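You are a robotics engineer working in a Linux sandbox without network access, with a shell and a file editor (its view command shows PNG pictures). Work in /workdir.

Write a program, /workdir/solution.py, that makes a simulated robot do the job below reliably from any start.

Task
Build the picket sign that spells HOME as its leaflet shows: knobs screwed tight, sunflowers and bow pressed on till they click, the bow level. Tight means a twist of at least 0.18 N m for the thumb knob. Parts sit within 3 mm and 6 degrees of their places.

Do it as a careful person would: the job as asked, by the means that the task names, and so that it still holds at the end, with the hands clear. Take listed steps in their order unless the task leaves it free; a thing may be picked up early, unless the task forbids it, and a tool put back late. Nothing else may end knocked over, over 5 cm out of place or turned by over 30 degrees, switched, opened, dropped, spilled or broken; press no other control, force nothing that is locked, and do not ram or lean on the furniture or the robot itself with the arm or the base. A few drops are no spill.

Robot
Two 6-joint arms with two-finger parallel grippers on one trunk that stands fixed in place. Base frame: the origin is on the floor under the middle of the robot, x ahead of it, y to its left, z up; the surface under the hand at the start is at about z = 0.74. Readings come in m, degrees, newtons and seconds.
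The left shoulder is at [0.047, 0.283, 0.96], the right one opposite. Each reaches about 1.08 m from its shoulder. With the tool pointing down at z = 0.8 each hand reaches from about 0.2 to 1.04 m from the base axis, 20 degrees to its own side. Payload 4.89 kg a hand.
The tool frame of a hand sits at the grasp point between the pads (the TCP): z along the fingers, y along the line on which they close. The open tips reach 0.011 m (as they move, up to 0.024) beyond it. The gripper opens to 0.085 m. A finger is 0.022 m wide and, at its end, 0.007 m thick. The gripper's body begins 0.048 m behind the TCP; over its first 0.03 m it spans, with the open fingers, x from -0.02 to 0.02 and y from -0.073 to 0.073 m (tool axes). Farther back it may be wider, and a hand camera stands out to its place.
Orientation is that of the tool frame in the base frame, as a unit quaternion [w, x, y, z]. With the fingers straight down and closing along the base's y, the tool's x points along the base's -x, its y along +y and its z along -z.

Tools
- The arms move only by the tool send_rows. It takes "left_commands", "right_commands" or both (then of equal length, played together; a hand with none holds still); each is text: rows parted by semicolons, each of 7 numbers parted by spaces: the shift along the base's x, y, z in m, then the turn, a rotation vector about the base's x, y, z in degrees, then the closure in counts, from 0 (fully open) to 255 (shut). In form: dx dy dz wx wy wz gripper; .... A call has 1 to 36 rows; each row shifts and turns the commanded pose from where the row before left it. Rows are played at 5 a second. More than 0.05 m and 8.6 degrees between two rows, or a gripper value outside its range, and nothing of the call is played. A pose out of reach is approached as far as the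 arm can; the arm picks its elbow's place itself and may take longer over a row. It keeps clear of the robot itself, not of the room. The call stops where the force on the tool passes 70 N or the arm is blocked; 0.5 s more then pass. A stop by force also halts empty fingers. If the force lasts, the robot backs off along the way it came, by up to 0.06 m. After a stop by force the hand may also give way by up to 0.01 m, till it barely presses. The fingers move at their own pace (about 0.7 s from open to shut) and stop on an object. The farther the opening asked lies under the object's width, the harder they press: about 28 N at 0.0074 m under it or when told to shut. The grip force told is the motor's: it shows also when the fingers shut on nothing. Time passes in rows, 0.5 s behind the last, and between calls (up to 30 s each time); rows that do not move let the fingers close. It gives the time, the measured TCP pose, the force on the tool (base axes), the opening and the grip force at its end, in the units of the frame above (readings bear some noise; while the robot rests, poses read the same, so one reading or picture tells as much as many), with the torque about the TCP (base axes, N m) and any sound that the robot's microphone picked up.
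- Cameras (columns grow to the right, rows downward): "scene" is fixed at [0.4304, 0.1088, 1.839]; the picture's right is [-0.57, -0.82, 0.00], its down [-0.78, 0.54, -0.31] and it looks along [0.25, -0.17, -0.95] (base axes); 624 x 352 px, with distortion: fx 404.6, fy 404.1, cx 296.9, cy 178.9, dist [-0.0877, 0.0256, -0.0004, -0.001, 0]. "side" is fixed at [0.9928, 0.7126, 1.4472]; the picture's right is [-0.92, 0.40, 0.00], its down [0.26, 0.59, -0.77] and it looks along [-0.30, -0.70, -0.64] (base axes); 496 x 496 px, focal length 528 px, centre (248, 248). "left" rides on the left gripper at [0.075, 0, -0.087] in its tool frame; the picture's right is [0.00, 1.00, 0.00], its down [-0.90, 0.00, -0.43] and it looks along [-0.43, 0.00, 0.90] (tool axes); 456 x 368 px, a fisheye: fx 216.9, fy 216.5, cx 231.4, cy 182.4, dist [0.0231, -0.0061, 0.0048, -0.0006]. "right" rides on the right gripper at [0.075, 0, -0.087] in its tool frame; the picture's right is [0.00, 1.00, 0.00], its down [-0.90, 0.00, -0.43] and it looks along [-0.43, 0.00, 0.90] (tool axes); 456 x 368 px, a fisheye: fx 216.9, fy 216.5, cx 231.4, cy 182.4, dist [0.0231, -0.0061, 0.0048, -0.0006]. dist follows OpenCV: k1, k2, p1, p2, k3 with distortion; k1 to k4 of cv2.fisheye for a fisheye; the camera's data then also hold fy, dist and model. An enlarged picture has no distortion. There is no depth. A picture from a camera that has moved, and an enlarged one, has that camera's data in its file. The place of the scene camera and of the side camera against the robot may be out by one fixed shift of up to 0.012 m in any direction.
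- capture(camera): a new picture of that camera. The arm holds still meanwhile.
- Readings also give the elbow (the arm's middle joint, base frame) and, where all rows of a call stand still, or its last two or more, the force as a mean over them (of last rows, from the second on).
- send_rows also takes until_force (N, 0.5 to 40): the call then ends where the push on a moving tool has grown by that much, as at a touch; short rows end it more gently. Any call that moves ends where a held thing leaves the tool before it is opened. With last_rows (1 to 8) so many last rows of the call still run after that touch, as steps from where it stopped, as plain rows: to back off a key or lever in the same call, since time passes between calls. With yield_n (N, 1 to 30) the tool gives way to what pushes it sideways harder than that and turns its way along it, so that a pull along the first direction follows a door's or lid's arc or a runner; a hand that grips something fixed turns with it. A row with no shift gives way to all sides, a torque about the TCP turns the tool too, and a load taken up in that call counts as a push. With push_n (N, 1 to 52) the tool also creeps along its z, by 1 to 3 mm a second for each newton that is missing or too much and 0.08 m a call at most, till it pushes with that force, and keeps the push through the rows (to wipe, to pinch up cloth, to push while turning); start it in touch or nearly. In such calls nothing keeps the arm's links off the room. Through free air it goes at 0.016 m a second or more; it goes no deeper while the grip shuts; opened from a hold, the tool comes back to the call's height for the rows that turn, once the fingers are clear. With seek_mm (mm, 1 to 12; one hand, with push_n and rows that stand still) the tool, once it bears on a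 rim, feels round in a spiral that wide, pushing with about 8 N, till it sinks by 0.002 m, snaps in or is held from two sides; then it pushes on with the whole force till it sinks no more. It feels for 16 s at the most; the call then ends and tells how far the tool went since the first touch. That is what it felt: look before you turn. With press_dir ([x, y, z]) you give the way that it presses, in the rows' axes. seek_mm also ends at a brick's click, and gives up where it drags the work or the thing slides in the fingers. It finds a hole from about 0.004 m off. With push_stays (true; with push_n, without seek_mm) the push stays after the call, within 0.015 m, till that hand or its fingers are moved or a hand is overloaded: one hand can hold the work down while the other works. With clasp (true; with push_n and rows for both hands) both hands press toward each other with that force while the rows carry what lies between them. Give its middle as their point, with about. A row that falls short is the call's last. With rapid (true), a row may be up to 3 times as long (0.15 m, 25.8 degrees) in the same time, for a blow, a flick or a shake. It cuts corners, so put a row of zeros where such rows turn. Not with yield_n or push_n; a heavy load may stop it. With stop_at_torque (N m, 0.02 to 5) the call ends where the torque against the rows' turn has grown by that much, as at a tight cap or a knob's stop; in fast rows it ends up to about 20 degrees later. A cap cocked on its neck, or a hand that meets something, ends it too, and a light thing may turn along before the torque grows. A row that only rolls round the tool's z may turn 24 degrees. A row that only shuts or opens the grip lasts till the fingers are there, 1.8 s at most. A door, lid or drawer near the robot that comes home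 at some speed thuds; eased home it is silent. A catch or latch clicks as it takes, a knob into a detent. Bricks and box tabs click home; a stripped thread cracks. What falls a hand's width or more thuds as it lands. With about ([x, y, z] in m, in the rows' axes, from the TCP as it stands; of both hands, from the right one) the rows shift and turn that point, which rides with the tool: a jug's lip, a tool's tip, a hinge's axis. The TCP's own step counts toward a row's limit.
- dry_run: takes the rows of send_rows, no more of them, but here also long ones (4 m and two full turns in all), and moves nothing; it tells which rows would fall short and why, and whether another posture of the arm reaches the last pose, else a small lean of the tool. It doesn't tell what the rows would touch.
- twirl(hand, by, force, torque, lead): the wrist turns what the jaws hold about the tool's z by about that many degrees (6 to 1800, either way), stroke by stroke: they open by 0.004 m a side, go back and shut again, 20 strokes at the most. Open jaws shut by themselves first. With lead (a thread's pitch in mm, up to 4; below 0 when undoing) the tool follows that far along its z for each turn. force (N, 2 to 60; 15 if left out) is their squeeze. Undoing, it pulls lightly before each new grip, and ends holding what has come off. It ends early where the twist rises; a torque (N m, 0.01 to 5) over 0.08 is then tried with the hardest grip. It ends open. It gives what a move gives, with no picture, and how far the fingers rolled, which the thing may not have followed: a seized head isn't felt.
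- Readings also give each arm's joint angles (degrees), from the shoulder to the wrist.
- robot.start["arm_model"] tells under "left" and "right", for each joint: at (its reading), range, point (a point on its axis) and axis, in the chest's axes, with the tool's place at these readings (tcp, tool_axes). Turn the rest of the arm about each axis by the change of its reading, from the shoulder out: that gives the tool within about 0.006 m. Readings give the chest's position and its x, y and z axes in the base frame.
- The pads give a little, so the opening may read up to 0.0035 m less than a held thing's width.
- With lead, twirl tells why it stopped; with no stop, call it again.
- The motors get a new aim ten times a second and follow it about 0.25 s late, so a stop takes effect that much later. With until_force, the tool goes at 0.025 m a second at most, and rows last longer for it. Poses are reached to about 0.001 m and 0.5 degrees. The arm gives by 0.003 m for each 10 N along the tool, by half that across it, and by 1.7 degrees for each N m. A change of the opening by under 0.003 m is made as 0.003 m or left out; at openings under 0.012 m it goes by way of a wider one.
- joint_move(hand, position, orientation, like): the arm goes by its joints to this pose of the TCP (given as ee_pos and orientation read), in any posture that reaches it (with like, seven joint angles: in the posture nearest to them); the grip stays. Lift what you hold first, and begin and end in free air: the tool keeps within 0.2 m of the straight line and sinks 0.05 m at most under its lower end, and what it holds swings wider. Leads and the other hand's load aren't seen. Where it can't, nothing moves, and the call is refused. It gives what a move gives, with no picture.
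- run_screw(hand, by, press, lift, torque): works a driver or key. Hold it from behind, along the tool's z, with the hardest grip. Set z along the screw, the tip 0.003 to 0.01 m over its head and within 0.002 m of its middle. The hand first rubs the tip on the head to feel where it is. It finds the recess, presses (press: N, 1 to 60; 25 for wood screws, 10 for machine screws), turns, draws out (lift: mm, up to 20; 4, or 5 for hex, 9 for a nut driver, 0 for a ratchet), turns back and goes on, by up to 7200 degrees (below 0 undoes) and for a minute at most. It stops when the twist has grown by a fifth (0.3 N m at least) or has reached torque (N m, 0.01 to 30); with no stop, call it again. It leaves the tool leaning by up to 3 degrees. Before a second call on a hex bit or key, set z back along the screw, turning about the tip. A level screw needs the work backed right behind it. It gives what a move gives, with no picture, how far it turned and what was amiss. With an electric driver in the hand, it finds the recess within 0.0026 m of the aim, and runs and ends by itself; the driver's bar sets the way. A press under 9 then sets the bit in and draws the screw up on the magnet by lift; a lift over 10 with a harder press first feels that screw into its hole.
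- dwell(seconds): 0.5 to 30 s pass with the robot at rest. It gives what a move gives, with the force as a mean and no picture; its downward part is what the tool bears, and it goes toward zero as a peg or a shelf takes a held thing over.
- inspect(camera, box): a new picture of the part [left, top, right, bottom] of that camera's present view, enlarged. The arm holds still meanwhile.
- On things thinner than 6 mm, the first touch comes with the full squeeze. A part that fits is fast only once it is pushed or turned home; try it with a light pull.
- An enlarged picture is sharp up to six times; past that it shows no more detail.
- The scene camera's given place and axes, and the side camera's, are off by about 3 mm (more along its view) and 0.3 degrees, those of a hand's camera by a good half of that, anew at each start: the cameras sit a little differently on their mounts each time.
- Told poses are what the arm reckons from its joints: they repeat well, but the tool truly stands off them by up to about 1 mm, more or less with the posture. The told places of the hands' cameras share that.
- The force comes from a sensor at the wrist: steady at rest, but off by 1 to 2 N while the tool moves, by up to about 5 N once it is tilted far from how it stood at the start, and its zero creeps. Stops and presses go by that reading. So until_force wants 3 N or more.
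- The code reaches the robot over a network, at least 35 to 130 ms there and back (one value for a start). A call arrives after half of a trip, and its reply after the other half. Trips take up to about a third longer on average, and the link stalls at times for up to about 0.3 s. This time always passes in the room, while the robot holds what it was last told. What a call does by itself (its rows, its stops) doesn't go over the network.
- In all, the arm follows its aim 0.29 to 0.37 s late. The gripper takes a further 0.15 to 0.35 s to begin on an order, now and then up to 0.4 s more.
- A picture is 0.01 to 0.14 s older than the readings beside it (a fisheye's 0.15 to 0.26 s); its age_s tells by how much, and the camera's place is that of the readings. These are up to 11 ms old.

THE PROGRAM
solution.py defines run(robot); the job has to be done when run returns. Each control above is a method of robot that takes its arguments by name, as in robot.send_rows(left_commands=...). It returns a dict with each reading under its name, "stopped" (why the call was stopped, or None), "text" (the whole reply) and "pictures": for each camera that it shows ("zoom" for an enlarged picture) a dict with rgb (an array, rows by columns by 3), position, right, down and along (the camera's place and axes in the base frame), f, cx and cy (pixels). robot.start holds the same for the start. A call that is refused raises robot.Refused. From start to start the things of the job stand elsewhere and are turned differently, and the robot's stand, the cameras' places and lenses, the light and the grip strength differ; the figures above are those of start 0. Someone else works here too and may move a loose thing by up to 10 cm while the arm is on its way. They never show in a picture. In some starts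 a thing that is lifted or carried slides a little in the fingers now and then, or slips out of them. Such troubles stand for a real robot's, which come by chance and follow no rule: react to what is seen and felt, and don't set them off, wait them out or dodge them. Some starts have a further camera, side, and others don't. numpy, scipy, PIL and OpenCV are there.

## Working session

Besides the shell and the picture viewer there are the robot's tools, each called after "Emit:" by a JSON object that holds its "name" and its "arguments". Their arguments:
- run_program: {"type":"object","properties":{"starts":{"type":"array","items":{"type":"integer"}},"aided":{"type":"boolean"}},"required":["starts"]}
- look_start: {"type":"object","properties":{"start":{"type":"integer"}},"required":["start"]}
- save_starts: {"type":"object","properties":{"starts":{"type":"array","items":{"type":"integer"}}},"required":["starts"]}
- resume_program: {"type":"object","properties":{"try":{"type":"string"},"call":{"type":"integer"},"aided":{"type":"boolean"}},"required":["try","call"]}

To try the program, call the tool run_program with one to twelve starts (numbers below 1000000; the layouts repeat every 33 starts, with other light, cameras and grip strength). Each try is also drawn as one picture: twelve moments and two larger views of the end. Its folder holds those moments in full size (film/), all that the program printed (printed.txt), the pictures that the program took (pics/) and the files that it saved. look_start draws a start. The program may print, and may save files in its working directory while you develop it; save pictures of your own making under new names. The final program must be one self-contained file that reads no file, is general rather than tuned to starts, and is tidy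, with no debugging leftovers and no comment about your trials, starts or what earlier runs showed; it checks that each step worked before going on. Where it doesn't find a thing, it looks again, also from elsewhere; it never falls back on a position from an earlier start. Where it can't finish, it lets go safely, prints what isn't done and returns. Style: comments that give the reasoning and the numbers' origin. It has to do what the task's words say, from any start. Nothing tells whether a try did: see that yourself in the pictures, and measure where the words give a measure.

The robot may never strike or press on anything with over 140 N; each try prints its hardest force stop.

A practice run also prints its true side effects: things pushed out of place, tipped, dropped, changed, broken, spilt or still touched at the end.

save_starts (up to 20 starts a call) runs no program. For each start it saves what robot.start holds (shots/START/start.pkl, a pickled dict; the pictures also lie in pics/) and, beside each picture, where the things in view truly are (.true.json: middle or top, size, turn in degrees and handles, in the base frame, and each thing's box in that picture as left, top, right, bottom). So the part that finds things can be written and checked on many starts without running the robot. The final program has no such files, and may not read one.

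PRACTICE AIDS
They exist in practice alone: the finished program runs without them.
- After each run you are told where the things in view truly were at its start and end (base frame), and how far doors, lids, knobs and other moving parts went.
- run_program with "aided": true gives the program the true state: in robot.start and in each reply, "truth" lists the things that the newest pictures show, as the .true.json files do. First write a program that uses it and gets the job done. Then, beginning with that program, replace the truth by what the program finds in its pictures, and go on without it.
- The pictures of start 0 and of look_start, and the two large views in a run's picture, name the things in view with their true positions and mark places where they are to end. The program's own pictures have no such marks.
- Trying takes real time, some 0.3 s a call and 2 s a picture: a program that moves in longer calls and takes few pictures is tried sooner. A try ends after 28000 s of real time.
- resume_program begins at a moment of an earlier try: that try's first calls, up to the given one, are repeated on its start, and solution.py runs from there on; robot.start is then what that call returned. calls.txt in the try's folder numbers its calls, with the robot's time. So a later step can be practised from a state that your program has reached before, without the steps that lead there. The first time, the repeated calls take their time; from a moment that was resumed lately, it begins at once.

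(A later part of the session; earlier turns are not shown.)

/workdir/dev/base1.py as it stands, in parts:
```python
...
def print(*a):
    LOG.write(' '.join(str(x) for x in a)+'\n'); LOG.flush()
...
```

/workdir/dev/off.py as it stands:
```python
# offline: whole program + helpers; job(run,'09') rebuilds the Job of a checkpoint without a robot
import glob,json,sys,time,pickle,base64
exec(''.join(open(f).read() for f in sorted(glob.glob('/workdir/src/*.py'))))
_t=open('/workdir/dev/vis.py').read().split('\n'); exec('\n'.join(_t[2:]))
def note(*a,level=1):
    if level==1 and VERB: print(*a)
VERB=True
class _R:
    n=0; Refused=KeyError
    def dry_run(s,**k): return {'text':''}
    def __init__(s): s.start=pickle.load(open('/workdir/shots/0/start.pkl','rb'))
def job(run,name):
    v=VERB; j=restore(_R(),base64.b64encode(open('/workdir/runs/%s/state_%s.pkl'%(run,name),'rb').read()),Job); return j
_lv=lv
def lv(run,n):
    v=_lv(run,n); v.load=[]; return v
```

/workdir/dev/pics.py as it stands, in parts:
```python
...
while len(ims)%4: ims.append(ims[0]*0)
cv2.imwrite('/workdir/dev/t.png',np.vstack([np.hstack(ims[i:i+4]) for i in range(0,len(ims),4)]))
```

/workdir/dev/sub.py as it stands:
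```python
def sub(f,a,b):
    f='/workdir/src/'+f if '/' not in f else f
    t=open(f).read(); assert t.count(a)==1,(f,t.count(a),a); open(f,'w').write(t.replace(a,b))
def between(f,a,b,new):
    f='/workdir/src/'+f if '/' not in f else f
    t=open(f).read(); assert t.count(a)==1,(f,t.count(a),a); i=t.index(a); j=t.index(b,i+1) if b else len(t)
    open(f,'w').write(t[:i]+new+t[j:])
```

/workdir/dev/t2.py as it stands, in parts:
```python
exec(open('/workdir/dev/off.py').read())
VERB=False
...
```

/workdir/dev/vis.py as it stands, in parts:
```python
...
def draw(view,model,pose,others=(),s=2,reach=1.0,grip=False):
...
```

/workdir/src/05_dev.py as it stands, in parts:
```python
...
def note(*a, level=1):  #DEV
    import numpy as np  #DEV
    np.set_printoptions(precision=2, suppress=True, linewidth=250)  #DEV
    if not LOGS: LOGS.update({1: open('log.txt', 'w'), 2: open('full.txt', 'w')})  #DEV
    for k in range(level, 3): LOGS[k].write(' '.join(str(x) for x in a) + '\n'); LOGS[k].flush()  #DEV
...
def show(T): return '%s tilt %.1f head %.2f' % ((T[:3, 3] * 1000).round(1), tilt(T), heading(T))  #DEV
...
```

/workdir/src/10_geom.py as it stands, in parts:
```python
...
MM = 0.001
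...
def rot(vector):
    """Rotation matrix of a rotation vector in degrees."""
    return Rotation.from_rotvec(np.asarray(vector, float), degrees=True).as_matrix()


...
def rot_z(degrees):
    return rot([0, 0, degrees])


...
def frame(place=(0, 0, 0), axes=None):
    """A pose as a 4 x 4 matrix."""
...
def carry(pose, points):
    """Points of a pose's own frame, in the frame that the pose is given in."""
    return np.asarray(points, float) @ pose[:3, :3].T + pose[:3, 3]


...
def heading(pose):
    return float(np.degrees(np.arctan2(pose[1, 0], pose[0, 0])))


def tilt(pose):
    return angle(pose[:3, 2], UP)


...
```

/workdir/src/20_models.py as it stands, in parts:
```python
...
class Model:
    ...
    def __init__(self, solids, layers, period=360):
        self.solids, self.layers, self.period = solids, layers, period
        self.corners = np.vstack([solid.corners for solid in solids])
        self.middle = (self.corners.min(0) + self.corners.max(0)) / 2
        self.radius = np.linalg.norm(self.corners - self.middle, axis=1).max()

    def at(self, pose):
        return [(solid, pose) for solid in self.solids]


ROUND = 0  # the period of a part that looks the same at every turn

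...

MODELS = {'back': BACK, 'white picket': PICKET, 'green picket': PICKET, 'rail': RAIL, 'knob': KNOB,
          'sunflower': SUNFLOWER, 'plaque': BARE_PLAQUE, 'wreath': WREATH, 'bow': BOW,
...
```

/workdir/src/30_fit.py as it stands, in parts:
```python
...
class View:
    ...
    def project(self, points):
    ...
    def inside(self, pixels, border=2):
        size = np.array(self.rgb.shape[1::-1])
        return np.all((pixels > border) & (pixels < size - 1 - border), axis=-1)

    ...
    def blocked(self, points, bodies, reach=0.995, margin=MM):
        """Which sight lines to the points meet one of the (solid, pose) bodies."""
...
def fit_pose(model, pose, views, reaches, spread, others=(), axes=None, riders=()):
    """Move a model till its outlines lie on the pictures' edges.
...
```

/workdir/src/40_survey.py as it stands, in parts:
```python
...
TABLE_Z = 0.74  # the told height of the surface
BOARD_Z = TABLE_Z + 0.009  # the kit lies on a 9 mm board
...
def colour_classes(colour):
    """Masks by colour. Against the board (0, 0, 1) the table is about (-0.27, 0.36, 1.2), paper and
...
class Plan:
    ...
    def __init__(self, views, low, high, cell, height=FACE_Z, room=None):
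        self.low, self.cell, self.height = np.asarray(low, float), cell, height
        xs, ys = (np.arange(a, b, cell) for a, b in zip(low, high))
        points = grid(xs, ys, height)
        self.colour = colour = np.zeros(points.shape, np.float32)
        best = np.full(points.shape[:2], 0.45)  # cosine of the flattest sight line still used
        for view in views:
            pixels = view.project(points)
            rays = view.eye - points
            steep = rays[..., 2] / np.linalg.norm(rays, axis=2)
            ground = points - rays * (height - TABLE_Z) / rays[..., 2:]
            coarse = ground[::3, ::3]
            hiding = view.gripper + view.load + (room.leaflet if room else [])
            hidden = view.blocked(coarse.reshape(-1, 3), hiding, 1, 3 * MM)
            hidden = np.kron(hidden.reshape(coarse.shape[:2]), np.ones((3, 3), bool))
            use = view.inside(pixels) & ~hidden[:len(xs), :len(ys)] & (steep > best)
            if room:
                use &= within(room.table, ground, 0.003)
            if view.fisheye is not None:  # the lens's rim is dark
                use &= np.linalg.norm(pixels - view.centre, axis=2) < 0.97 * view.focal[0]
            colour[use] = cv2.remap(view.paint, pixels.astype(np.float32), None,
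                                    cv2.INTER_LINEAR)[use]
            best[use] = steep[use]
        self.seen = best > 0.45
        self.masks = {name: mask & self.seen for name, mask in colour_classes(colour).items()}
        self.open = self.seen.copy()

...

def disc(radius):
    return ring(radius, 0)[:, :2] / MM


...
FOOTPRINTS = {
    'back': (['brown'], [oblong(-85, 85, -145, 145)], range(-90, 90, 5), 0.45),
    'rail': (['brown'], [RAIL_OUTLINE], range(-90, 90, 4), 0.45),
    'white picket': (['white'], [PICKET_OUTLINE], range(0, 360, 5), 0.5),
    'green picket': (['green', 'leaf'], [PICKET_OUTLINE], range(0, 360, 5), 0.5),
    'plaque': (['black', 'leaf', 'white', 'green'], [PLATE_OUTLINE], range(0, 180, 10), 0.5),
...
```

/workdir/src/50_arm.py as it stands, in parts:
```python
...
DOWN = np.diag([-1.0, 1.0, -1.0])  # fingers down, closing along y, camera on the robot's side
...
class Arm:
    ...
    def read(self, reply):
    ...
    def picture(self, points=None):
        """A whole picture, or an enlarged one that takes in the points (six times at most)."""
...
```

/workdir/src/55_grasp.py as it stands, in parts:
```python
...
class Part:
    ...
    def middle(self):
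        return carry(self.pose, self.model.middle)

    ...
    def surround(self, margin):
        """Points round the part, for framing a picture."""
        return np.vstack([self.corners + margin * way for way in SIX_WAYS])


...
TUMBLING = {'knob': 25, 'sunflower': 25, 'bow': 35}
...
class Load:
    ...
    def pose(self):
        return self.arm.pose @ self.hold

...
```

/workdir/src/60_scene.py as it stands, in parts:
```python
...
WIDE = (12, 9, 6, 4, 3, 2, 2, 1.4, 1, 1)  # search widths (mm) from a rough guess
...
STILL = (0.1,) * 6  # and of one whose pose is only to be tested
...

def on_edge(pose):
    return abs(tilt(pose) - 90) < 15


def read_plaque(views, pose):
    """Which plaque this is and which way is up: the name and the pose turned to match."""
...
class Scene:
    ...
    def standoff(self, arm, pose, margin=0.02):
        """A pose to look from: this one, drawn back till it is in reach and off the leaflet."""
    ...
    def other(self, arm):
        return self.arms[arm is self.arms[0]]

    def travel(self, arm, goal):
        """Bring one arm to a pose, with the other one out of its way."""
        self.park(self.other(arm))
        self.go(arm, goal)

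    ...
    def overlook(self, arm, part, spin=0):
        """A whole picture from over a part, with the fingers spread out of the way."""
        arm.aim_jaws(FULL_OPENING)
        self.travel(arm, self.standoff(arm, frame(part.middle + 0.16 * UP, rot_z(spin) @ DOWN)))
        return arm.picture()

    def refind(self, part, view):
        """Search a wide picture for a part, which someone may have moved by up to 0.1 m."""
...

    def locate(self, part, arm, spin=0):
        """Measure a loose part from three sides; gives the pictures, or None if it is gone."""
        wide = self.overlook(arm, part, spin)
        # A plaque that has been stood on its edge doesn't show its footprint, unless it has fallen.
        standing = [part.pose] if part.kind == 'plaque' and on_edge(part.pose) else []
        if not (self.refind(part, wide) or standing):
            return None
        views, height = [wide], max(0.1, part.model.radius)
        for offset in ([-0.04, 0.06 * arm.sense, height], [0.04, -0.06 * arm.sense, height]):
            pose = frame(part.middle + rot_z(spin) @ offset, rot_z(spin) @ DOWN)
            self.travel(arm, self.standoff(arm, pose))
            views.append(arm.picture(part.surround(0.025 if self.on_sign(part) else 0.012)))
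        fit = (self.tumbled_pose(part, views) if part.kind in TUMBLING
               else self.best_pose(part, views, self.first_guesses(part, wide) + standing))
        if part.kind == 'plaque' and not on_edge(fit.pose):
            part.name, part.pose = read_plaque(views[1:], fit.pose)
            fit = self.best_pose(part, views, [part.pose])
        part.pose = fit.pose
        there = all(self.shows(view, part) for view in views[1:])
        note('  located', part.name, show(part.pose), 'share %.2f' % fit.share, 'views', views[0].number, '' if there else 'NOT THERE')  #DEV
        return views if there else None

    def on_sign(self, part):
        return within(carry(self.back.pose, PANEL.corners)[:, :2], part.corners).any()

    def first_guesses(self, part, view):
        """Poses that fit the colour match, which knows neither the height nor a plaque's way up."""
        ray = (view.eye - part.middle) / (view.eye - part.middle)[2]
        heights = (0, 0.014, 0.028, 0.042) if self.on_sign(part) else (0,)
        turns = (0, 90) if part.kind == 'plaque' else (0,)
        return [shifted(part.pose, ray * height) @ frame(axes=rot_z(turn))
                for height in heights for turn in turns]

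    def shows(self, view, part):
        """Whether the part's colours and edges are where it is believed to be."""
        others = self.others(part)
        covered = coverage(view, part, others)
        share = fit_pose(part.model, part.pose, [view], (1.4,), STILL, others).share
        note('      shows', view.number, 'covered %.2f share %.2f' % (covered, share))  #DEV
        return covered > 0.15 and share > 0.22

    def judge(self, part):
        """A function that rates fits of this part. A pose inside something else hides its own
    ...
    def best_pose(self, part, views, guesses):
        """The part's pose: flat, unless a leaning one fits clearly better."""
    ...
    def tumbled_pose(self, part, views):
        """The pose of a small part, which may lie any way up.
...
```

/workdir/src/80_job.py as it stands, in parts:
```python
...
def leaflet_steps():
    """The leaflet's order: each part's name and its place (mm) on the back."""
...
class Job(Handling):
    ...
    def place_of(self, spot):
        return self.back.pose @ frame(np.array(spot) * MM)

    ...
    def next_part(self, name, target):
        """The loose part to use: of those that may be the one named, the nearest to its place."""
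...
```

```bash
cd /workdir && cat > /tmp/t3.py <<'EOF'
exec(open('/workdir/dev/off.py').read())
VERB=False
def colour_votes(views, part, known, points):
    colours = FOOTPRINTS[part.kind][0][:2]
    bodies = [other.bodies[0] for other in known]
    twins = [other.bodies[0] for other in known if FOOTPRINTS[other.kind][0][0] == colours[0]]
    votes = []
    for view in views:
        classes, pixels = colour_classes(view.paint), view.project(points)
        seen = view.inside(pixels) & ~view.blocked(points, view.gripper)
        columns, rows = np.round(pixels * seen[:, None]).astype(int).T
        own = np.any([classes[name] for name in colours], 0)[rows, columns]
        votes.append(seen * np.where(own, 1 - 0.8 * view.blocked(points, twins, 9), -1))
    return np.where(views[0].blocked(points, bodies, 0.995), -0.3, np.mean(votes, 0))

def edge_turns(part):
    spins = np.arange(-90, 90, 10) if part.kind == 'plaque' else np.arange(-9, 10, 3)
    if part.kind == 'plaque':
        turns=[rot(a*np.array(ax)) for ax in ((1,0,0),(0,1,0)) for a in (-90,-65,65,90)]
    elif part.kind=='rail': turns=[rot([0,a,0]) for a in (-65,65,90)]
    else: turns=[rot_z(h)@rot([a,0,0]) for a in (-90,-65,65,90) for h in (0,180)]
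    return [rot_z(heading(part.pose)+s)@t for s in spins for t in turns]

def edge_pose(self, part, views):
    model, cell = part.model, 0.004
    t0=time.time()
    pad, span = int(model.radius / cell) + 1, 14
    steps = np.arange(-pad - span, pad + span + 1) * cell
    heights = TABLE_Z + np.arange(32) * cell
    points = np.stack(np.meshgrid(part.middle[0] + steps, part.middle[1] + steps, heights, indexing='ij'), -1)
    known = [other for other in [self.back] + self.loose + self.mounted if other is not part]
    votes = colour_votes(views, part, known, points.reshape(-1, 3)).reshape(points.shape[:3])
    votes[..., heights < BOARD_Z - 0.002] -= 0.5
    votes = np.pad(gaussian_filter(votes, 0.7), [(0, 0), (0, 0), (pad, pad)], constant_values=-1)
    spread = np.random.default_rng(0)
    corners = model.solids[0].corners
    pairs = corners[spread.integers(len(corners), size=(150, 2))]
    share = spread.random((150, 1))
    inner = pairs[:, 0] * share + pairs[:, 1] * (1 - share) - model.middle
    found = []
    for turn in edge_turns(part):
        cells = np.round(inner @ turn.T / cell).astype(int) + pad
        score = np.mean([votes[i:i + 2 * span + 1, j:j + 2 * span + 1, k:k + 24] for i, j, k in cells], 0)
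        i, j, k = np.unravel_index(score.argmax(), score.shape)
        found.append((score.max(), frame(points[i + pad, j + pad, k], turn) @ frame(-model.middle)))
    found.sort(key=lambda f: -f[0])
    t1=time.time()
    others, merit = self.others(part), self.judge(part)
    fits=[fit_pose(model, pose, views, WIDE[1:], (8,8,8,12,12,12), others) for _, pose in found[:16]]
    o=sorted(range(len(fits)),key=lambda i:-merit(fits[i]))
    for i in o[:3]: print('     #%d vote %.2f merit %.2f'%(i,found[i][0],merit(fits[i])), 'mid',(carry(fits[i].pose,model.middle)*1000).round(1),'z',fits[i].pose[:3,2].round(2),'x',fits[i].pose[:3,0].round(2))
    print('     %.1fs %.1fs'%(t1-t0,time.time()-t1))
    return fits[o[0]]
CASES=[('034_start115','034_start115','04','rail',(830,34.5,0),[72,76,79,83]),
('034_start116','034_start116','05','rail',(585,-14,0),[108,112,116,120,124]),
('034_start117','034_start117','02','white picket',(724,-208,0),[54]),
('032_start99','028_start99','14','plaque',(627,188,-20),[13]),
('033_start109','028_start109','17','plaque',(837,-277,20),[13]),
('034_start118','034_start118','15','plaque',(724.7,-30.6,0),[(253,254)])]
ims=[]
for run,srun,st,kind,(x,y,h),firsts in CASES:
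    for n in firsts:
        j=job(srun,st); name,spot=leaflet_steps()[int(st)]
        part=j.next_part(name,j.place_of(spot)); part.name='wreath' if run=='034_start118' else kind if kind=='plaque' else name
        if run=='034_start118': part=min((p for p in j.loose if p.kind=='plaque'),key=lambda p:np.linalg.norm(p.middle[:2]-[.855,.33])); part.name='wreath'
        part.pose=frame([x*MM,y*MM,BOARD_Z],rot_z(h))
        views=[lv(run,k) for k in (n if isinstance(n,tuple) else range(n,n+3))]
        print(run,n,part.name)
        f=edge_pose(j,part,views)
        part.pose=f.pose; print('     shows',[j.shows(v,part) for v in views])
        ims.append(cv2.resize(draw(views[-1],part.model,f.pose,j.others(part)),(400,400)))
while len(ims)%4: ims.append(ims[0]*0)
cv2.imwrite('/workdir/dev/t.png',np.vstack([np.hstack(ims[i:i+4]) for i in range(0,len(ims),4)]))
EOF
python3 /tmp/t3.py
```

```text
034_start115 72 rail
     #1 vote 0.45 merit 0.69 mid [812.3  34.4 761.7] z [ 1.   -0.01  0.  ] x [ 0.    0.01 -1.  ]
     #3 vote 0.23 merit 0.68 mid [812.3  34.4 761.7] z [ 1.   -0.01  0.  ] x [ 0.    0.01 -1.  ]
     #10 vote 0.02 merit 0.56 mid [813.1  35.9 760.1] z [-1.    0.01  0.01] x [ 0.01 -0.    1.  ]
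     0.9s 1.8s
     shows [True, True, True]
034_start115 76 rail
     #5 vote 0.11 merit 0.40 mid [815.   -1.6 762.2] z [ 0.96 -0.02  0.29] x [ 0.29  0.   -0.96]
     #0 vote 0.29 merit 0.40 mid [813.1  93.6 762.9] z [ 1.   -0.02  0.02] x [ 0.02  0.01 -1.  ]
     #2 vote 0.20 merit 0.38 mid [816.4  90.7 762.4] z [ 0.96 -0.02  0.26] x [ 0.26 -0.   -0.96]
     1.0s 2.0s
     shows [True, True, True]
034_start115 79 rail
     #0 vote 0.38 merit 0.57 mid [814.2  17.1 764.1] z [ 0.97 -0.02  0.22] x [ 0.22 -0.01 -0.98]
     #1 vote 0.36 merit 0.54 mid [813.5 -11.4 764.4] z [ 0.98 -0.02  0.22] x [ 0.22 -0.01 -0.98]
     #5 vote 0.23 merit 0.53 mid [813.3 -16.5 765.1] z [ 0.97 -0.02  0.24] x [ 0.24 -0.02 -0.97]
     0.9s 1.9s
     shows [True, True, True]
034_start115 83 rail
     #1 vote 0.46 merit 0.76 mid [812.2  35.  762. ] z [ 1.   -0.02  0.  ] x [ 0.  0. -1.]
     #3 vote 0.28 merit 0.76 mid [812.2  35.  762. ] z [ 1.   -0.02  0.  ] x [ 0.  0. -1.]
     #10 vote 0.01 merit 0.67 mid [812.4  36.  761.8] z [-1.    0.02  0.  ] x [0. 0. 1.]
     0.9s 1.8s
     shows [True, True, True]
034_start116 108 rail
     #10 vote -0.02 merit 0.50 mid [584.9 -12.4 762.2] z [ 1.   0.  -0.1] x [-0.1 -0.  -1. ]
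     #0 vote 0.44 merit 0.37 mid [569.7 -13.9 763.9] z [1.   0.01 0.01] x [ 0.01  0.01 -1.  ]
     #7 vote 0.03 merit 0.27 mid [581.8 -17.8 763.8] z [-0.93 -0.01  0.38] x [ 0.38 -0.01  0.93]
     0.9s 1.8s
     shows [True, True, False]
034_start116 112 rail
     #12 vote 0.06 merit 0.36 mid [580.9  23.9 766.1] z [-0.91 -0.01  0.41] x [ 0.41 -0.01  0.91]
     #6 vote 0.19 merit 0.36 mid [581.3  24.4 765.2] z [-0.91  0.    0.42] x [0.42 0.01 0.91]
     #2 vote 0.28 merit 0.36 mid [569.4  20.7 764.2] z [1.   0.01 0.01] x [ 0.01  0.01 -1.  ]
     0.9s 1.9s
     shows [False, True, True]
034_start116 116 rail
     #0 vote 0.40 merit 0.37 mid [569.9 -15.  763.8] z [ 1.    0.01 -0.03] x [-0.03 -0.   -1.  ]
     #5 vote 0.14 merit 0.34 mid [563.  -62.1 767.6] z [0.92 0.01 0.38] x [ 0.38  0.05 -0.92]
     #6 vote 0.12 merit 0.33 mid [563.4 -65.2 767. ] z [0.92 0.01 0.38] x [ 0.38  0.05 -0.92]
     0.9s 1.8s
     shows [False, True, True]
034_start116 120 rail
     #10 vote -0.01 merit 0.42 mid [586.3 -12.6 759.5] z [ 0.99  0.01 -0.12] x [-0.12  0.   -0.99]
     #11 vote -0.03 merit 0.35 mid [586.4 -63.9 759.6] z [ 0.99  0.   -0.11] x [-0.11  0.   -0.99]
     #0 vote 0.47 merit 0.31 mid [570.3 -14.3 762.1] z [1.   0.01 0.01] x [ 0.01  0.   -1.  ]
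     0.9s 1.7s
     shows [False, True, False]
034_start116 124 rail
     #0 vote 0.39 merit 0.42 mid [569.8 -14.3 763.6] z [ 1.    0.01 -0.04] x [-0.04  0.   -1.  ]
     #1 vote 0.31 merit 0.32 mid [561.2  26.  770. ] z [0.93 0.01 0.37] x [ 0.37  0.02 -0.93]
     #2 vote 0.27 merit 0.31 mid [569.9 -55.3 765.9] z [ 1.    0.01 -0.06] x [-0.06  0.04 -1.  ]
     0.9s 1.8s
     shows [False, True, True]
034_start117 54 white picket
     #0 vote 0.65 merit 0.92 mid [ 736.1 -201.1  789.4] z [-0.    0.82  0.57] x [1. 0. 0.]
     #3 vote 0.62 merit 0.92 mid [ 736.1 -201.1  789.4] z [-0.    0.82  0.57] x [1. 0. 0.]
     #7 vote 0.60 merit 0.50 mid [ 733.2 -201.   789.7] z [-0.    0.82  0.57] x [-1. -0. -0.]
     0.7s 2.4s
     shows [True, True, True]
032_start99 13 plaque
     #7 vote 0.42 merit 0.92 mid [621.5 204.4 774.6] z [-0.52 -0.85 -0.01] x [ 0.85 -0.52  0.  ]
     #3 vote 0.43 merit 0.92 mid [621.5 204.4 774.6] z [0.52 0.85 0.01] x [ 0.85 -0.52  0.  ]
     #12 vote 0.35 merit 0.92 mid [621.5 204.4 774.6] z [0.52 0.85 0.01] x [ 0.85 -0.52  0.  ]
     0.6s 1.2s
     shows [True, True, True]
033_start109 13 plaque
     #9 vote 0.33 merit 0.89 mid [ 847.3 -294.5  774. ] z [-0.   -1.    0.01] x [ 1. -0. -0.]
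     #7 vote 0.33 merit 0.89 mid [ 847.3 -294.5  774. ] z [ 0.    1.   -0.01] x [ 1. -0. -0.]
     #12 vote 0.29 merit 0.89 mid [ 847.3 -294.5  774. ] z [ 0.    1.   -0.01] x [ 1. -0. -0.]
     0.6s 1.3s
     shows [True, True, True]
034_start118 (253, 254) wreath
     #12 vote 0.66 merit 0.28 mid [693.5 -28.5 802.5] z [-0.9   0.05  0.44] x [0.44 0.01 0.9 ]
     #3 vote 0.68 merit 0.26 mid [713.1 -28.  814. ] z [ 1.   -0.03 -0.03] x [-0.03 -0.03 -1.  ]
     #4 vote 0.67 merit 0.26 mid [720.2 -28.7 800.8] z [ 1.   -0.07 -0.02] x [ 0.07  1.   -0.04]
     0.6s 1.4s
     shows [True, True]
```

```bash
cd /workdir && sed -i 's/for a in (-65,65,90)\]/for a in (-90,-65,65,90)]/; s/key=lambda i:-merit(fits\[i\]))/key=lambda i:-merit(fits[i])-0.6*found[i][0])/; s/for i in o\[:3\]/for i in o[:2]/' /tmp/t3.py && python3 /tmp/t3.py | grep -v "s$"
```

```text
034_start115 72 rail
     #1 vote 0.45 merit 0.69 mid [812.3  34.4 761.7] z [ 1.   -0.01  0.  ] x [ 0.    0.01 -1.  ]
     #2 vote 0.44 merit 0.56 mid [813.1  35.9 760.1] z [-1.    0.01  0.01] x [ 0.01 -0.    1.  ]
     shows [True, True, True]
034_start115 76 rail
     #0 vote 0.29 merit 0.40 mid [813.1  93.6 762.9] z [ 1.   -0.02  0.02] x [ 0.02  0.01 -1.  ]
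     #3 vote 0.24 merit 0.40 mid [811.5  33.8 762.7] z [-1.    0.02  0.05] x [ 0.05 -0.    1.  ]
     shows [True, True, True]
034_start115 79 rail
     #0 vote 0.38 merit 0.57 mid [814.2  17.1 764.1] z [ 0.97 -0.02  0.22] x [ 0.22 -0.01 -0.98]
     #2 vote 0.35 merit 0.55 mid [815.1  19.3 766.1] z [-0.95  0.02 -0.31] x [-0.31  0.02  0.95]
     shows [True, True, True]
034_start115 83 rail
     #1 vote 0.46 merit 0.76 mid [812.2  35.  762. ] z [ 1.   -0.02  0.  ] x [ 0.  0. -1.]
     #2 vote 0.45 merit 0.66 mid [812.4  36.  761.8] z [-1.    0.02  0.  ] x [0. 0. 1.]
     shows [True, True, True]
034_start116 108 rail
     #0 vote 0.46 merit 0.36 mid [570.3 -14.4 762.8] z [-1. -0. -0.] x [-0.  0.  1.]
     #1 vote 0.44 merit 0.37 mid [569.7 -13.9 763.9] z [1.   0.01 0.01] x [ 0.01  0.01 -1.  ]
     shows [True, True, True]
034_start116 112 rail
     #1 vote 0.41 merit 0.42 mid [570.2 -14.4 762.1] z [-1.   -0.01  0.01] x [ 0.01 -0.01  1.  ]
     #0 vote 0.42 merit 0.29 mid [572.5 -14.7 761.8] z [0.98 0.   0.18] x [ 0.18  0.01 -0.98]
     shows [True, True, True]
034_start116 116 rail
     #1 vote 0.40 merit 0.37 mid [569.9 -15.  763.8] z [ 1.    0.01 -0.03] x [-0.03 -0.   -1.  ]
     #0 vote 0.41 merit 0.32 mid [569.8 -14.9 763.3] z [-1.   -0.01  0.  ] x [ 0.   -0.01  1.  ]
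     shows [False, True, True]
034_start116 120 rail
     #0 vote 0.49 merit 0.33 mid [570.6 -14.3 761.7] z [-1.   -0.01  0.  ] x [ 0.   -0.01  1.  ]
     #1 vote 0.47 merit 0.31 mid [570.3 -14.3 762.1] z [1.   0.01 0.01] x [ 0.01  0.   -1.  ]
     shows [False, True, True]
034_start116 124 rail
     #1 vote 0.39 merit 0.42 mid [569.8 -14.3 763.6] z [ 1.    0.01 -0.04] x [-0.04  0.   -1.  ]
     #0 vote 0.42 merit 0.31 mid [569.1 -13.8 765.8] z [-0.99 -0.01  0.11] x [ 0.11 -0.02  0.99]
     shows [False, True, True]
034_start117 54 white picket
     #0 vote 0.65 merit 0.92 mid [ 736.1 -201.1  789.4] z [-0.    0.82  0.57] x [1. 0. 0.]
     #3 vote 0.62 merit 0.92 mid [ 736.1 -201.1  789.4] z [-0.    0.82  0.57] x [1. 0. 0.]
     shows [True, True, True]
032_start99 13 plaque
     #3 vote 0.43 merit 0.92 mid [621.5 204.4 774.6] z [0.52 0.85 0.01] x [ 0.85 -0.52  0.  ]
     #7 vote 0.42 merit 0.92 mid [621.5 204.4 774.6] z [-0.52 -0.85 -0.01] x [ 0.85 -0.52  0.  ]
     shows [True, True, True]
033_start109 13 plaque
     #6 vote 0.34 merit 0.89 mid [ 847.3 -294.5  774. ] z [ 0.    1.   -0.01] x [ 1. -0. -0.]
     #7 vote 0.33 merit 0.89 mid [ 847.3 -294.5  774. ] z [ 0.    1.   -0.01] x [ 1. -0. -0.]
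     shows [True, True, True]
034_start118 (253, 254) wreath
     #12 vote 0.66 merit 0.28 mid [693.5 -28.5 802.5] z [-0.9   0.05  0.44] x [0.44 0.01 0.9 ]
     #3 vote 0.68 merit 0.26 mid [713.1 -28.  814. ] z [ 1.   -0.03 -0.03] x [-0.03 -0.03 -1.  ]
     shows [True, True]
```

View /workdir/dev/t.png

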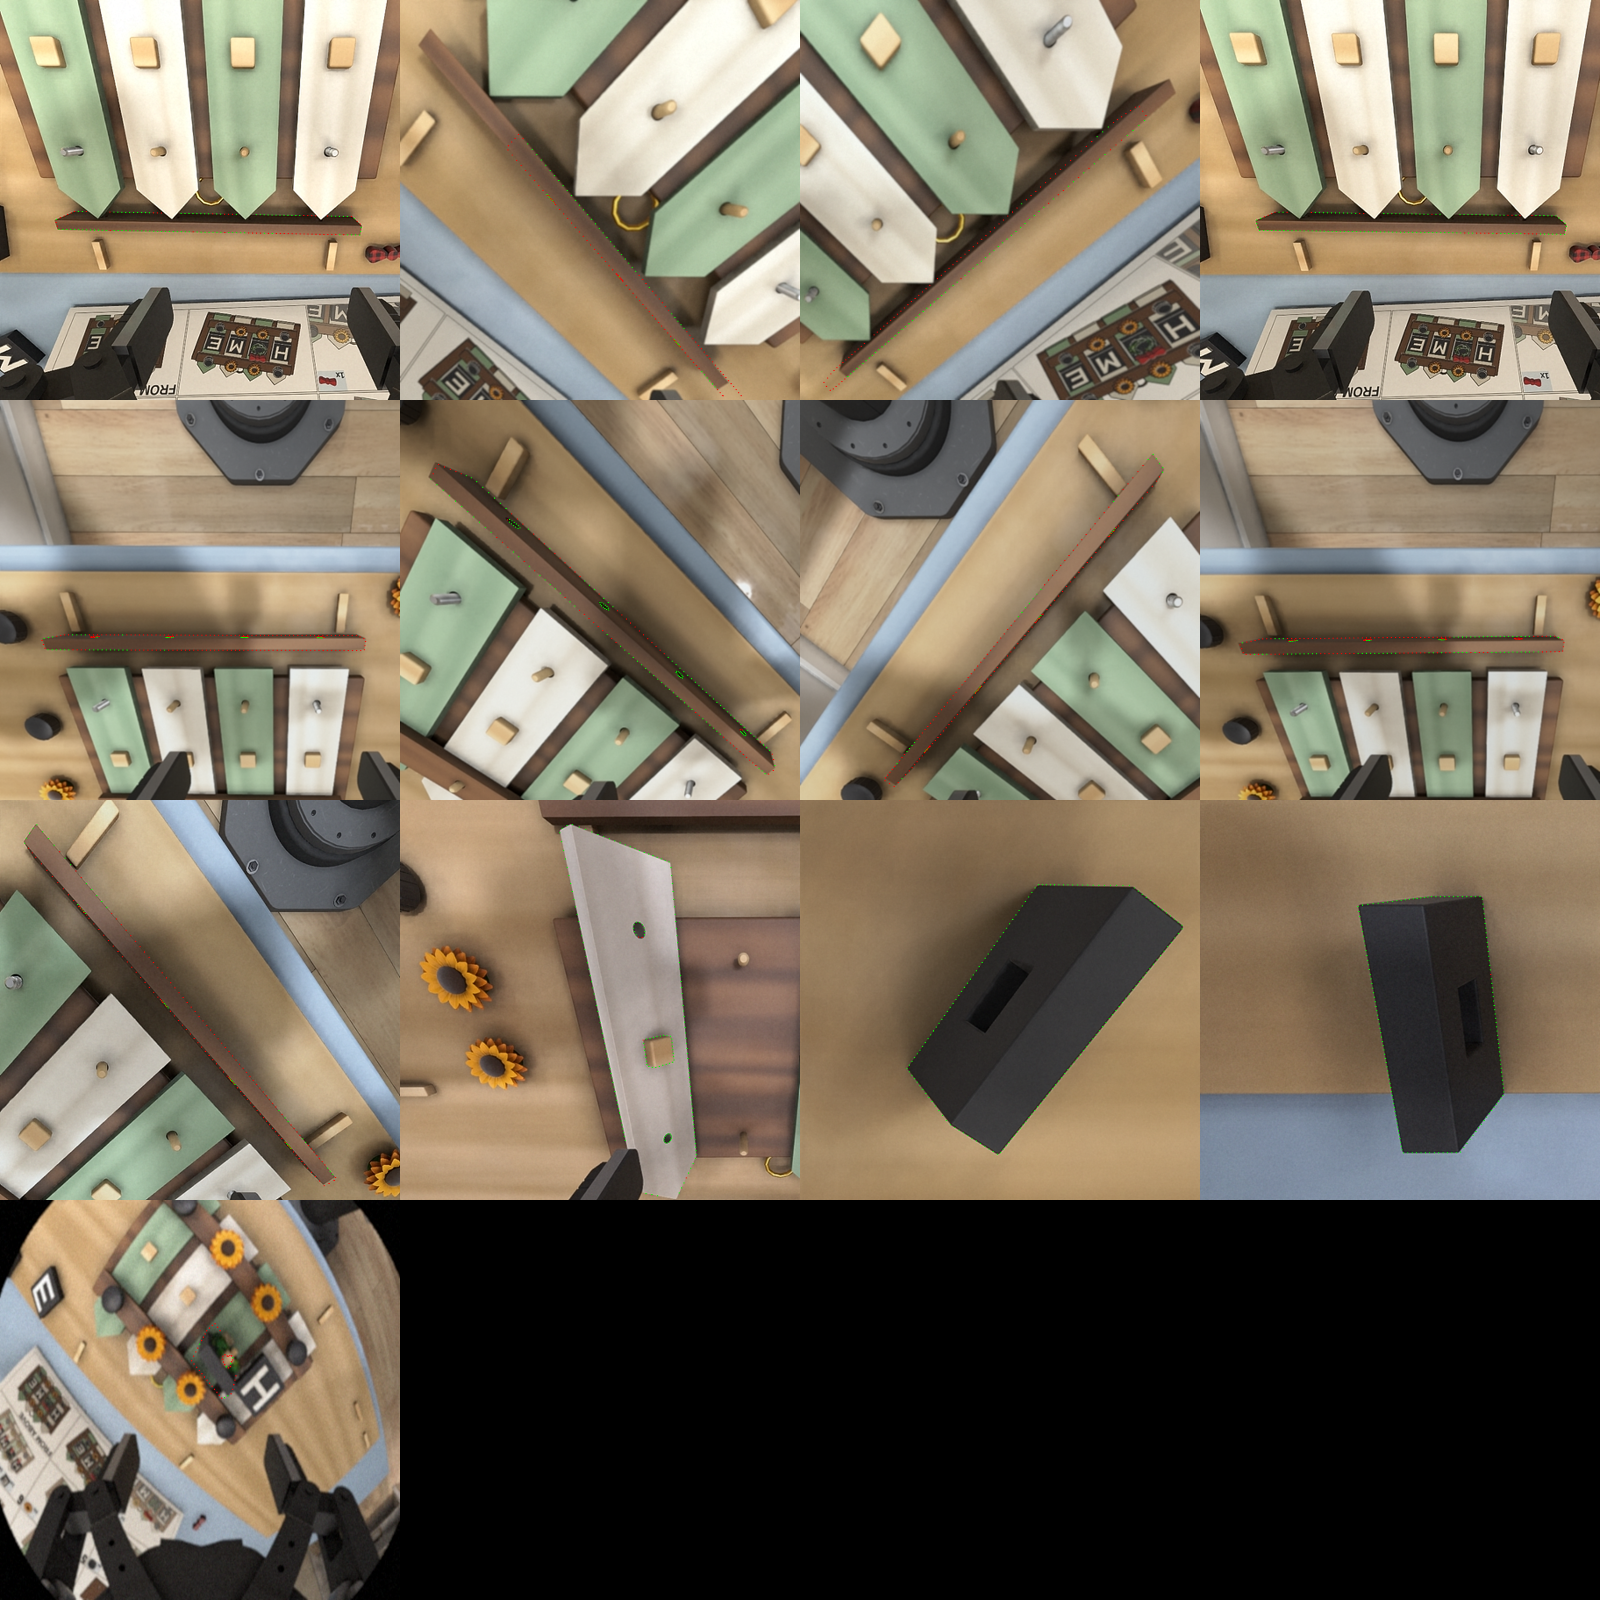

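```bash
cd /workdir && rm -rf /tmp/src_before_edge && cp -r src /tmp/src_before_edge && python3 - <<'EOF'
exec(open('/workdir/dev/sub.py').read())
f='20_models.py'
sub(f,"""        self.radius = np.linalg.norm(self.corners - self.middle, axis=1).max()
""","""        self.radius = np.linalg.norm(self.corners - self.middle, axis=1).max()
        spread, corners = np.random.default_rng(0), solids[0].corners
        pairs = corners[spread.integers(len(corners), size=(400, 2))]
        share = spread.random((400, 1))
        points = pairs[:, 0] * share + pairs[:, 1] * (1 - share)
        self.inner = 0.9 * points + 0.1 * corners.mean(0)  # points spread through its main solid
""")
f='60_scene.py'
between(f,"    spread = np.random.default_rng(0)","    pixels = view.project(points)\n    seen","""    points = carry(part.pose, part.model.inner)
""")
f='40_survey.py'
sub(f,"""def disc(radius):""",'''class Volume:
    """The space round a part, in cells that the pictures vote on: from 1 where they show the
    part's colours to -1 where they don't. A colour that a known part explains counts for little."""

    CELL = 0.004
    PLACES = np.array([29, 29, 17])  # for the part's middle: 56 mm to each side and 64 mm up

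    def __init__(self, views, part, known):
        self.model, colours = part.model, FOOTPRINTS[part.kind][0][:2]
        self.pad = np.ceil(np.minimum(part.model.radius, [1, 1, 0.044]) / self.CELL).astype(int)
        self.low = np.r_[part.middle[:2] - 0.056, BOARD_Z] - self.pad * self.CELL
        shape = self.PLACES + 2 * self.pad
        points = self.low + np.indices(shape).reshape(3, -1).T * self.CELL
        twins = [other.bodies[0] for other in known if FOOTPRINTS[other.kind][0][0] == colours[0]]
        votes = np.zeros(len(points))
        for view in views:
            classes, pixels = colour_classes(view.paint), view.project(points)
            seen = view.inside(pixels) & ~view.blocked(points, view.gripper)
            columns, rows = np.round(pixels * seen[:, None]).astype(int).T
            own = np.any([classes[name] for name in colours], 0)[rows, columns]
            votes += seen * np.where(own, 1 - 0.8 * view.blocked(points, twins, 9), -1) / len(views)
        votes[views[0].blocked(points, [other.bodies[0] for other in known])] = -0.3
        votes[points[:, 2] < TABLE_Z] = -1
        self.votes = gaussian_filter(votes.reshape(shape), 0.7)

    def score(self, pose):
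        cells = np.round((carry(pose, self.model.inner) - self.low) / self.CELL).astype(int)
        return self.votes[tuple(np.clip(cells, 0, np.array(self.votes.shape) - 1).T)].mean()

    def best_place(self, axes):
        """The pose with these axes in which the part gathers the most votes."""
        cells = np.round((self.model.inner[:150] - self.model.middle) @ axes.T / self.CELL)
        total = sum(self.votes[tuple(map(slice, cell, cell + self.PLACES))]
                    for cell in np.clip(cells.astype(int), -self.pad, self.pad) + self.pad)
        middle = self.low + (np.unravel_index(total.argmax(), total.shape) + self.pad) * self.CELL
        return frame(middle, axes) @ frame(-self.model.middle)


def disc(radius):''')
f='60_scene.py'
sub(f,"""def on_edge(pose):
    return abs(tilt(pose) - 90) < 15


""","")
between(f,"    def locate(self","    def on_sign(",'''    def locate(self, part, arm, spin=0):
        """Measure a loose part from three sides; gives the pictures, or None if it is gone."""
        wide, before = self.overlook(arm, part, spin), (part.name, part.pose)
        found = self.refind(part, wide)  # a large part on its edge doesn't show its footprint
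        if not found and part.kind in TUMBLING:
            return None
        views, height = [wide], max(0.1, part.model.radius)
        margin = 0.05 if not found else 0.025 if self.on_sign(part) else 0.012
        for offset in ([-0.04, 0.06 * arm.sense, height], [0.04, -0.06 * arm.sense, height]):
            pose = frame(part.middle + rot_z(spin) @ offset, rot_z(spin) @ DOWN)
            self.travel(arm, self.standoff(arm, pose))
            views.append(arm.picture(part.surround(margin)))
        if part.kind in TUMBLING:
            part.pose = self.tumbled_pose(part, views).pose
        else:
            self.measure_large(part, views, found, *before)
        there = all(self.shows(view, part) for view in views[1:])
        note('  located', part.name, show(part.pose), 'share %.2f' % fit_pose(part.model, part.pose, views, (1,), STILL, self.others(part)).share, 'views', views[0].number, '' if there else 'NOT THERE')  #DEV
        return views if there else None

    def measure_large(self, part, views, found, former_name, former_pose):
        """Set the pose of a picket, a rail or a plaque, and a plaque's name."""
        fits = [self.best_pose(part, views, self.first_guesses(part, views[0]))] if found else []
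        if found and part.kind == 'plaque':
            part.name, part.pose = read_plaque(views[1:], fits[0].pose)
            fits = [self.best_pose(part, views, [part.pose])]
        if not found or self.judge(part)(fits[0]) < 0.5:
            name, part.name = part.name, former_name
            fits = [max(self.rate_on_edge(part, views, fits, former_pose), key=lambda x: x[0])[1]]
        part.pose = fits[0].pose

''')
EOF
```

```text
(no output)
```

```bash
cd /workdir; ls; wc -l src/*.py; diff -r src /tmp/src_before_edge
```

```text
build.py
dev
m.png
m2.png
mont.py
pics
runs
shots
show_truth.py
solution.py
src
start0
    33 src/05_dev.py
   142 src/10_geom.py
   117 src/20_models.py
   256 src/30_fit.py
   327 src/40_survey.py
   189 src/50_arm.py
   196 src/55_grasp.py
   470 src/60_scene.py
   326 src/70_handling.py
   379 src/80_job.py
  2435 total
diff -r src/20_models.py /tmp/src_before_edge/20_models.py
31,35d30
<         spread, corners = np.random.default_rng(0), solids[0].corners
<         pairs = corners[spread.integers(len(corners), size=(400, 2))]
<         share = spread.random((400, 1))
<         points = pairs[:, 0] * share + pairs[:, 1] * (1 - share)
<         self.inner = 0.9 * points + 0.1 * corners.mean(0)  # points spread through its main solid
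diff -r src/40_survey.py /tmp/src_before_edge/40_survey.py
192,229d191
< class Volume:
<     """The space round a part, in cells that the pictures vote on: from 1 where they show the
<     part's colours to -1 where they don't. A colour that a known part explains counts for little."""
< 
<     CELL = 0.004
<     PLACES = np.array([29, 29, 17])  # for the part's middle: 56 mm to each side and 64 mm up
< 
<     def __init__(self, views, part, known):
<         self.model, colours = part.model, FOOTPRINTS[part.kind][0][:2]
<         self.pad = np.ceil(np.minimum(part.model.radius, [1, 1, 0.044]) / self.CELL).astype(int)
<         self.low = np.r_[part.middle[:2] - 0.056, BOARD_Z] - self.pad * self.CELL
<         shape = self.PLACES + 2 * self.pad
<         points = self.low + np.indices(shape).reshape(3, -1).T * self.CELL
<         twins = [other.bodies[0] for other in known if FOOTPRINTS[other.kind][0][0] == colours[0]]
<         votes = np.zeros(len(points))
<         for view in views:
<             classes, pixels = colour_classes(view.paint), view.project(points)
<             seen = view.inside(pixels) & ~view.blocked(points, view.gripper)
<             columns, rows = np.round(pixels * seen[:, None]).astype(int).T
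<             own = np.any([classes[name] for name in colours], 0)[rows, columns]
<             votes += seen * np.where(own, 1 - 0.8 * view.blocked(points, twins, 9), -1) / len(views)
<         votes[views[0].blocked(points, [other.bodies[0] for other in known])] = -0.3
<         votes[points[:, 2] < TABLE_Z] = -1
<         self.votes = gaussian_filter(votes.reshape(shape), 0.7)
< 
<     def score(self, pose):
<         cells = np.round((carry(pose, self.model.inner) - self.low) / self.CELL).astype(int)
<         return self.votes[tuple(np.clip(cells, 0, np.array(self.votes.shape) - 1).T)].mean()
< 
<     def best_place(self, axes):
<         """The pose with these axes in which the part gathers the most votes."""
<         cells = np.round((self.model.inner[:150] - self.model.middle) @ axes.T / self.CELL)
<         total = sum(self.votes[tuple(map(slice, cell, cell + self.PLACES))]
<                     for cell in np.clip(cells.astype(int), -self.pad, self.pad) + self.pad)
<         middle = self.low + (np.unravel_index(total.argmax(), total.shape) + self.pad) * self.CELL
<         return frame(middle, axes) @ frame(-self.model.middle)
< 
< 
diff -r src/60_scene.py /tmp/src_before_edge/60_scene.py
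32c32,37
<     points = carry(part.pose, part.model.inner)
---
>     spread = np.random.default_rng(0)
>     corners = part.model.solids[0].corners
>     pairs = corners[spread.integers(len(corners), size=(400, 2))]
>     share = spread.random((400, 1))
>     points = pairs[:, 0] * share + pairs[:, 1] * (1 - share)
>     points = carry(part.pose, 0.9 * points + 0.1 * corners.mean(0))
65a71,74
> def on_edge(pose):
>     return abs(tilt(pose) - 90) < 15
> 
> 
349,351c358,361
<         wide, before = self.overlook(arm, part, spin), (part.name, part.pose)
<         found = self.refind(part, wide)  # a large part on its edge doesn't show its footprint
<         if not found and part.kind in TUMBLING:
---
>         wide = self.overlook(arm, part, spin)
>         # A plaque that has been stood on its edge doesn't show its footprint, unless it has fallen.
>         standing = [part.pose] if part.kind == 'plaque' and on_edge(part.pose) else []
>         if not (self.refind(part, wide) or standing):
354d363
<         margin = 0.05 if not found else 0.025 if self.on_sign(part) else 0.012
358,362c367,373
<             views.append(arm.picture(part.surround(margin)))
<         if part.kind in TUMBLING:
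<             part.pose = self.tumbled_pose(part, views).pose
<         else:
<             self.measure_large(part, views, found, *before)
---
>             views.append(arm.picture(part.surround(0.025 if self.on_sign(part) else 0.012)))
>         fit = (self.tumbled_pose(part, views) if part.kind in TUMBLING
>                else self.best_pose(part, views, self.first_guesses(part, wide) + standing))
>         if part.kind == 'plaque' and not on_edge(fit.pose):
>             part.name, part.pose = read_plaque(views[1:], fit.pose)
>             fit = self.best_pose(part, views, [part.pose])
>         part.pose = fit.pose
364c375
<         note('  located', part.name, show(part.pose), 'share %.2f' % fit_pose(part.model, part.pose, views, (1,), STILL, self.others(part)).share, 'views', views[0].number, '' if there else 'NOT THERE')  #DEV
---
>         note('  located', part.name, show(part.pose), 'share %.2f' % fit.share, 'views', views[0].number, '' if there else 'NOT THERE')  #DEV
366,376d376
< 
<     def measure_large(self, part, views, found, former_name, former_pose):
<         """Set the pose of a picket, a rail or a plaque, and a plaque's name."""
<         fits = [self.best_pose(part, views, self.first_guesses(part, views[0]))] if found else []
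<         if found and part.kind == 'plaque':
<             part.name, part.pose = read_plaque(views[1:], fits[0].pose)
<             fits = [self.best_pose(part, views, [part.pose])]
<         if not found or self.judge(part)(fits[0]) < 0.5:
<             name, part.name = part.name, former_name
<             fits = [max(self.rate_on_edge(part, views, fits, former_pose), key=lambda x: x[0])[1]]
<         part.pose = fits[0].pose
```

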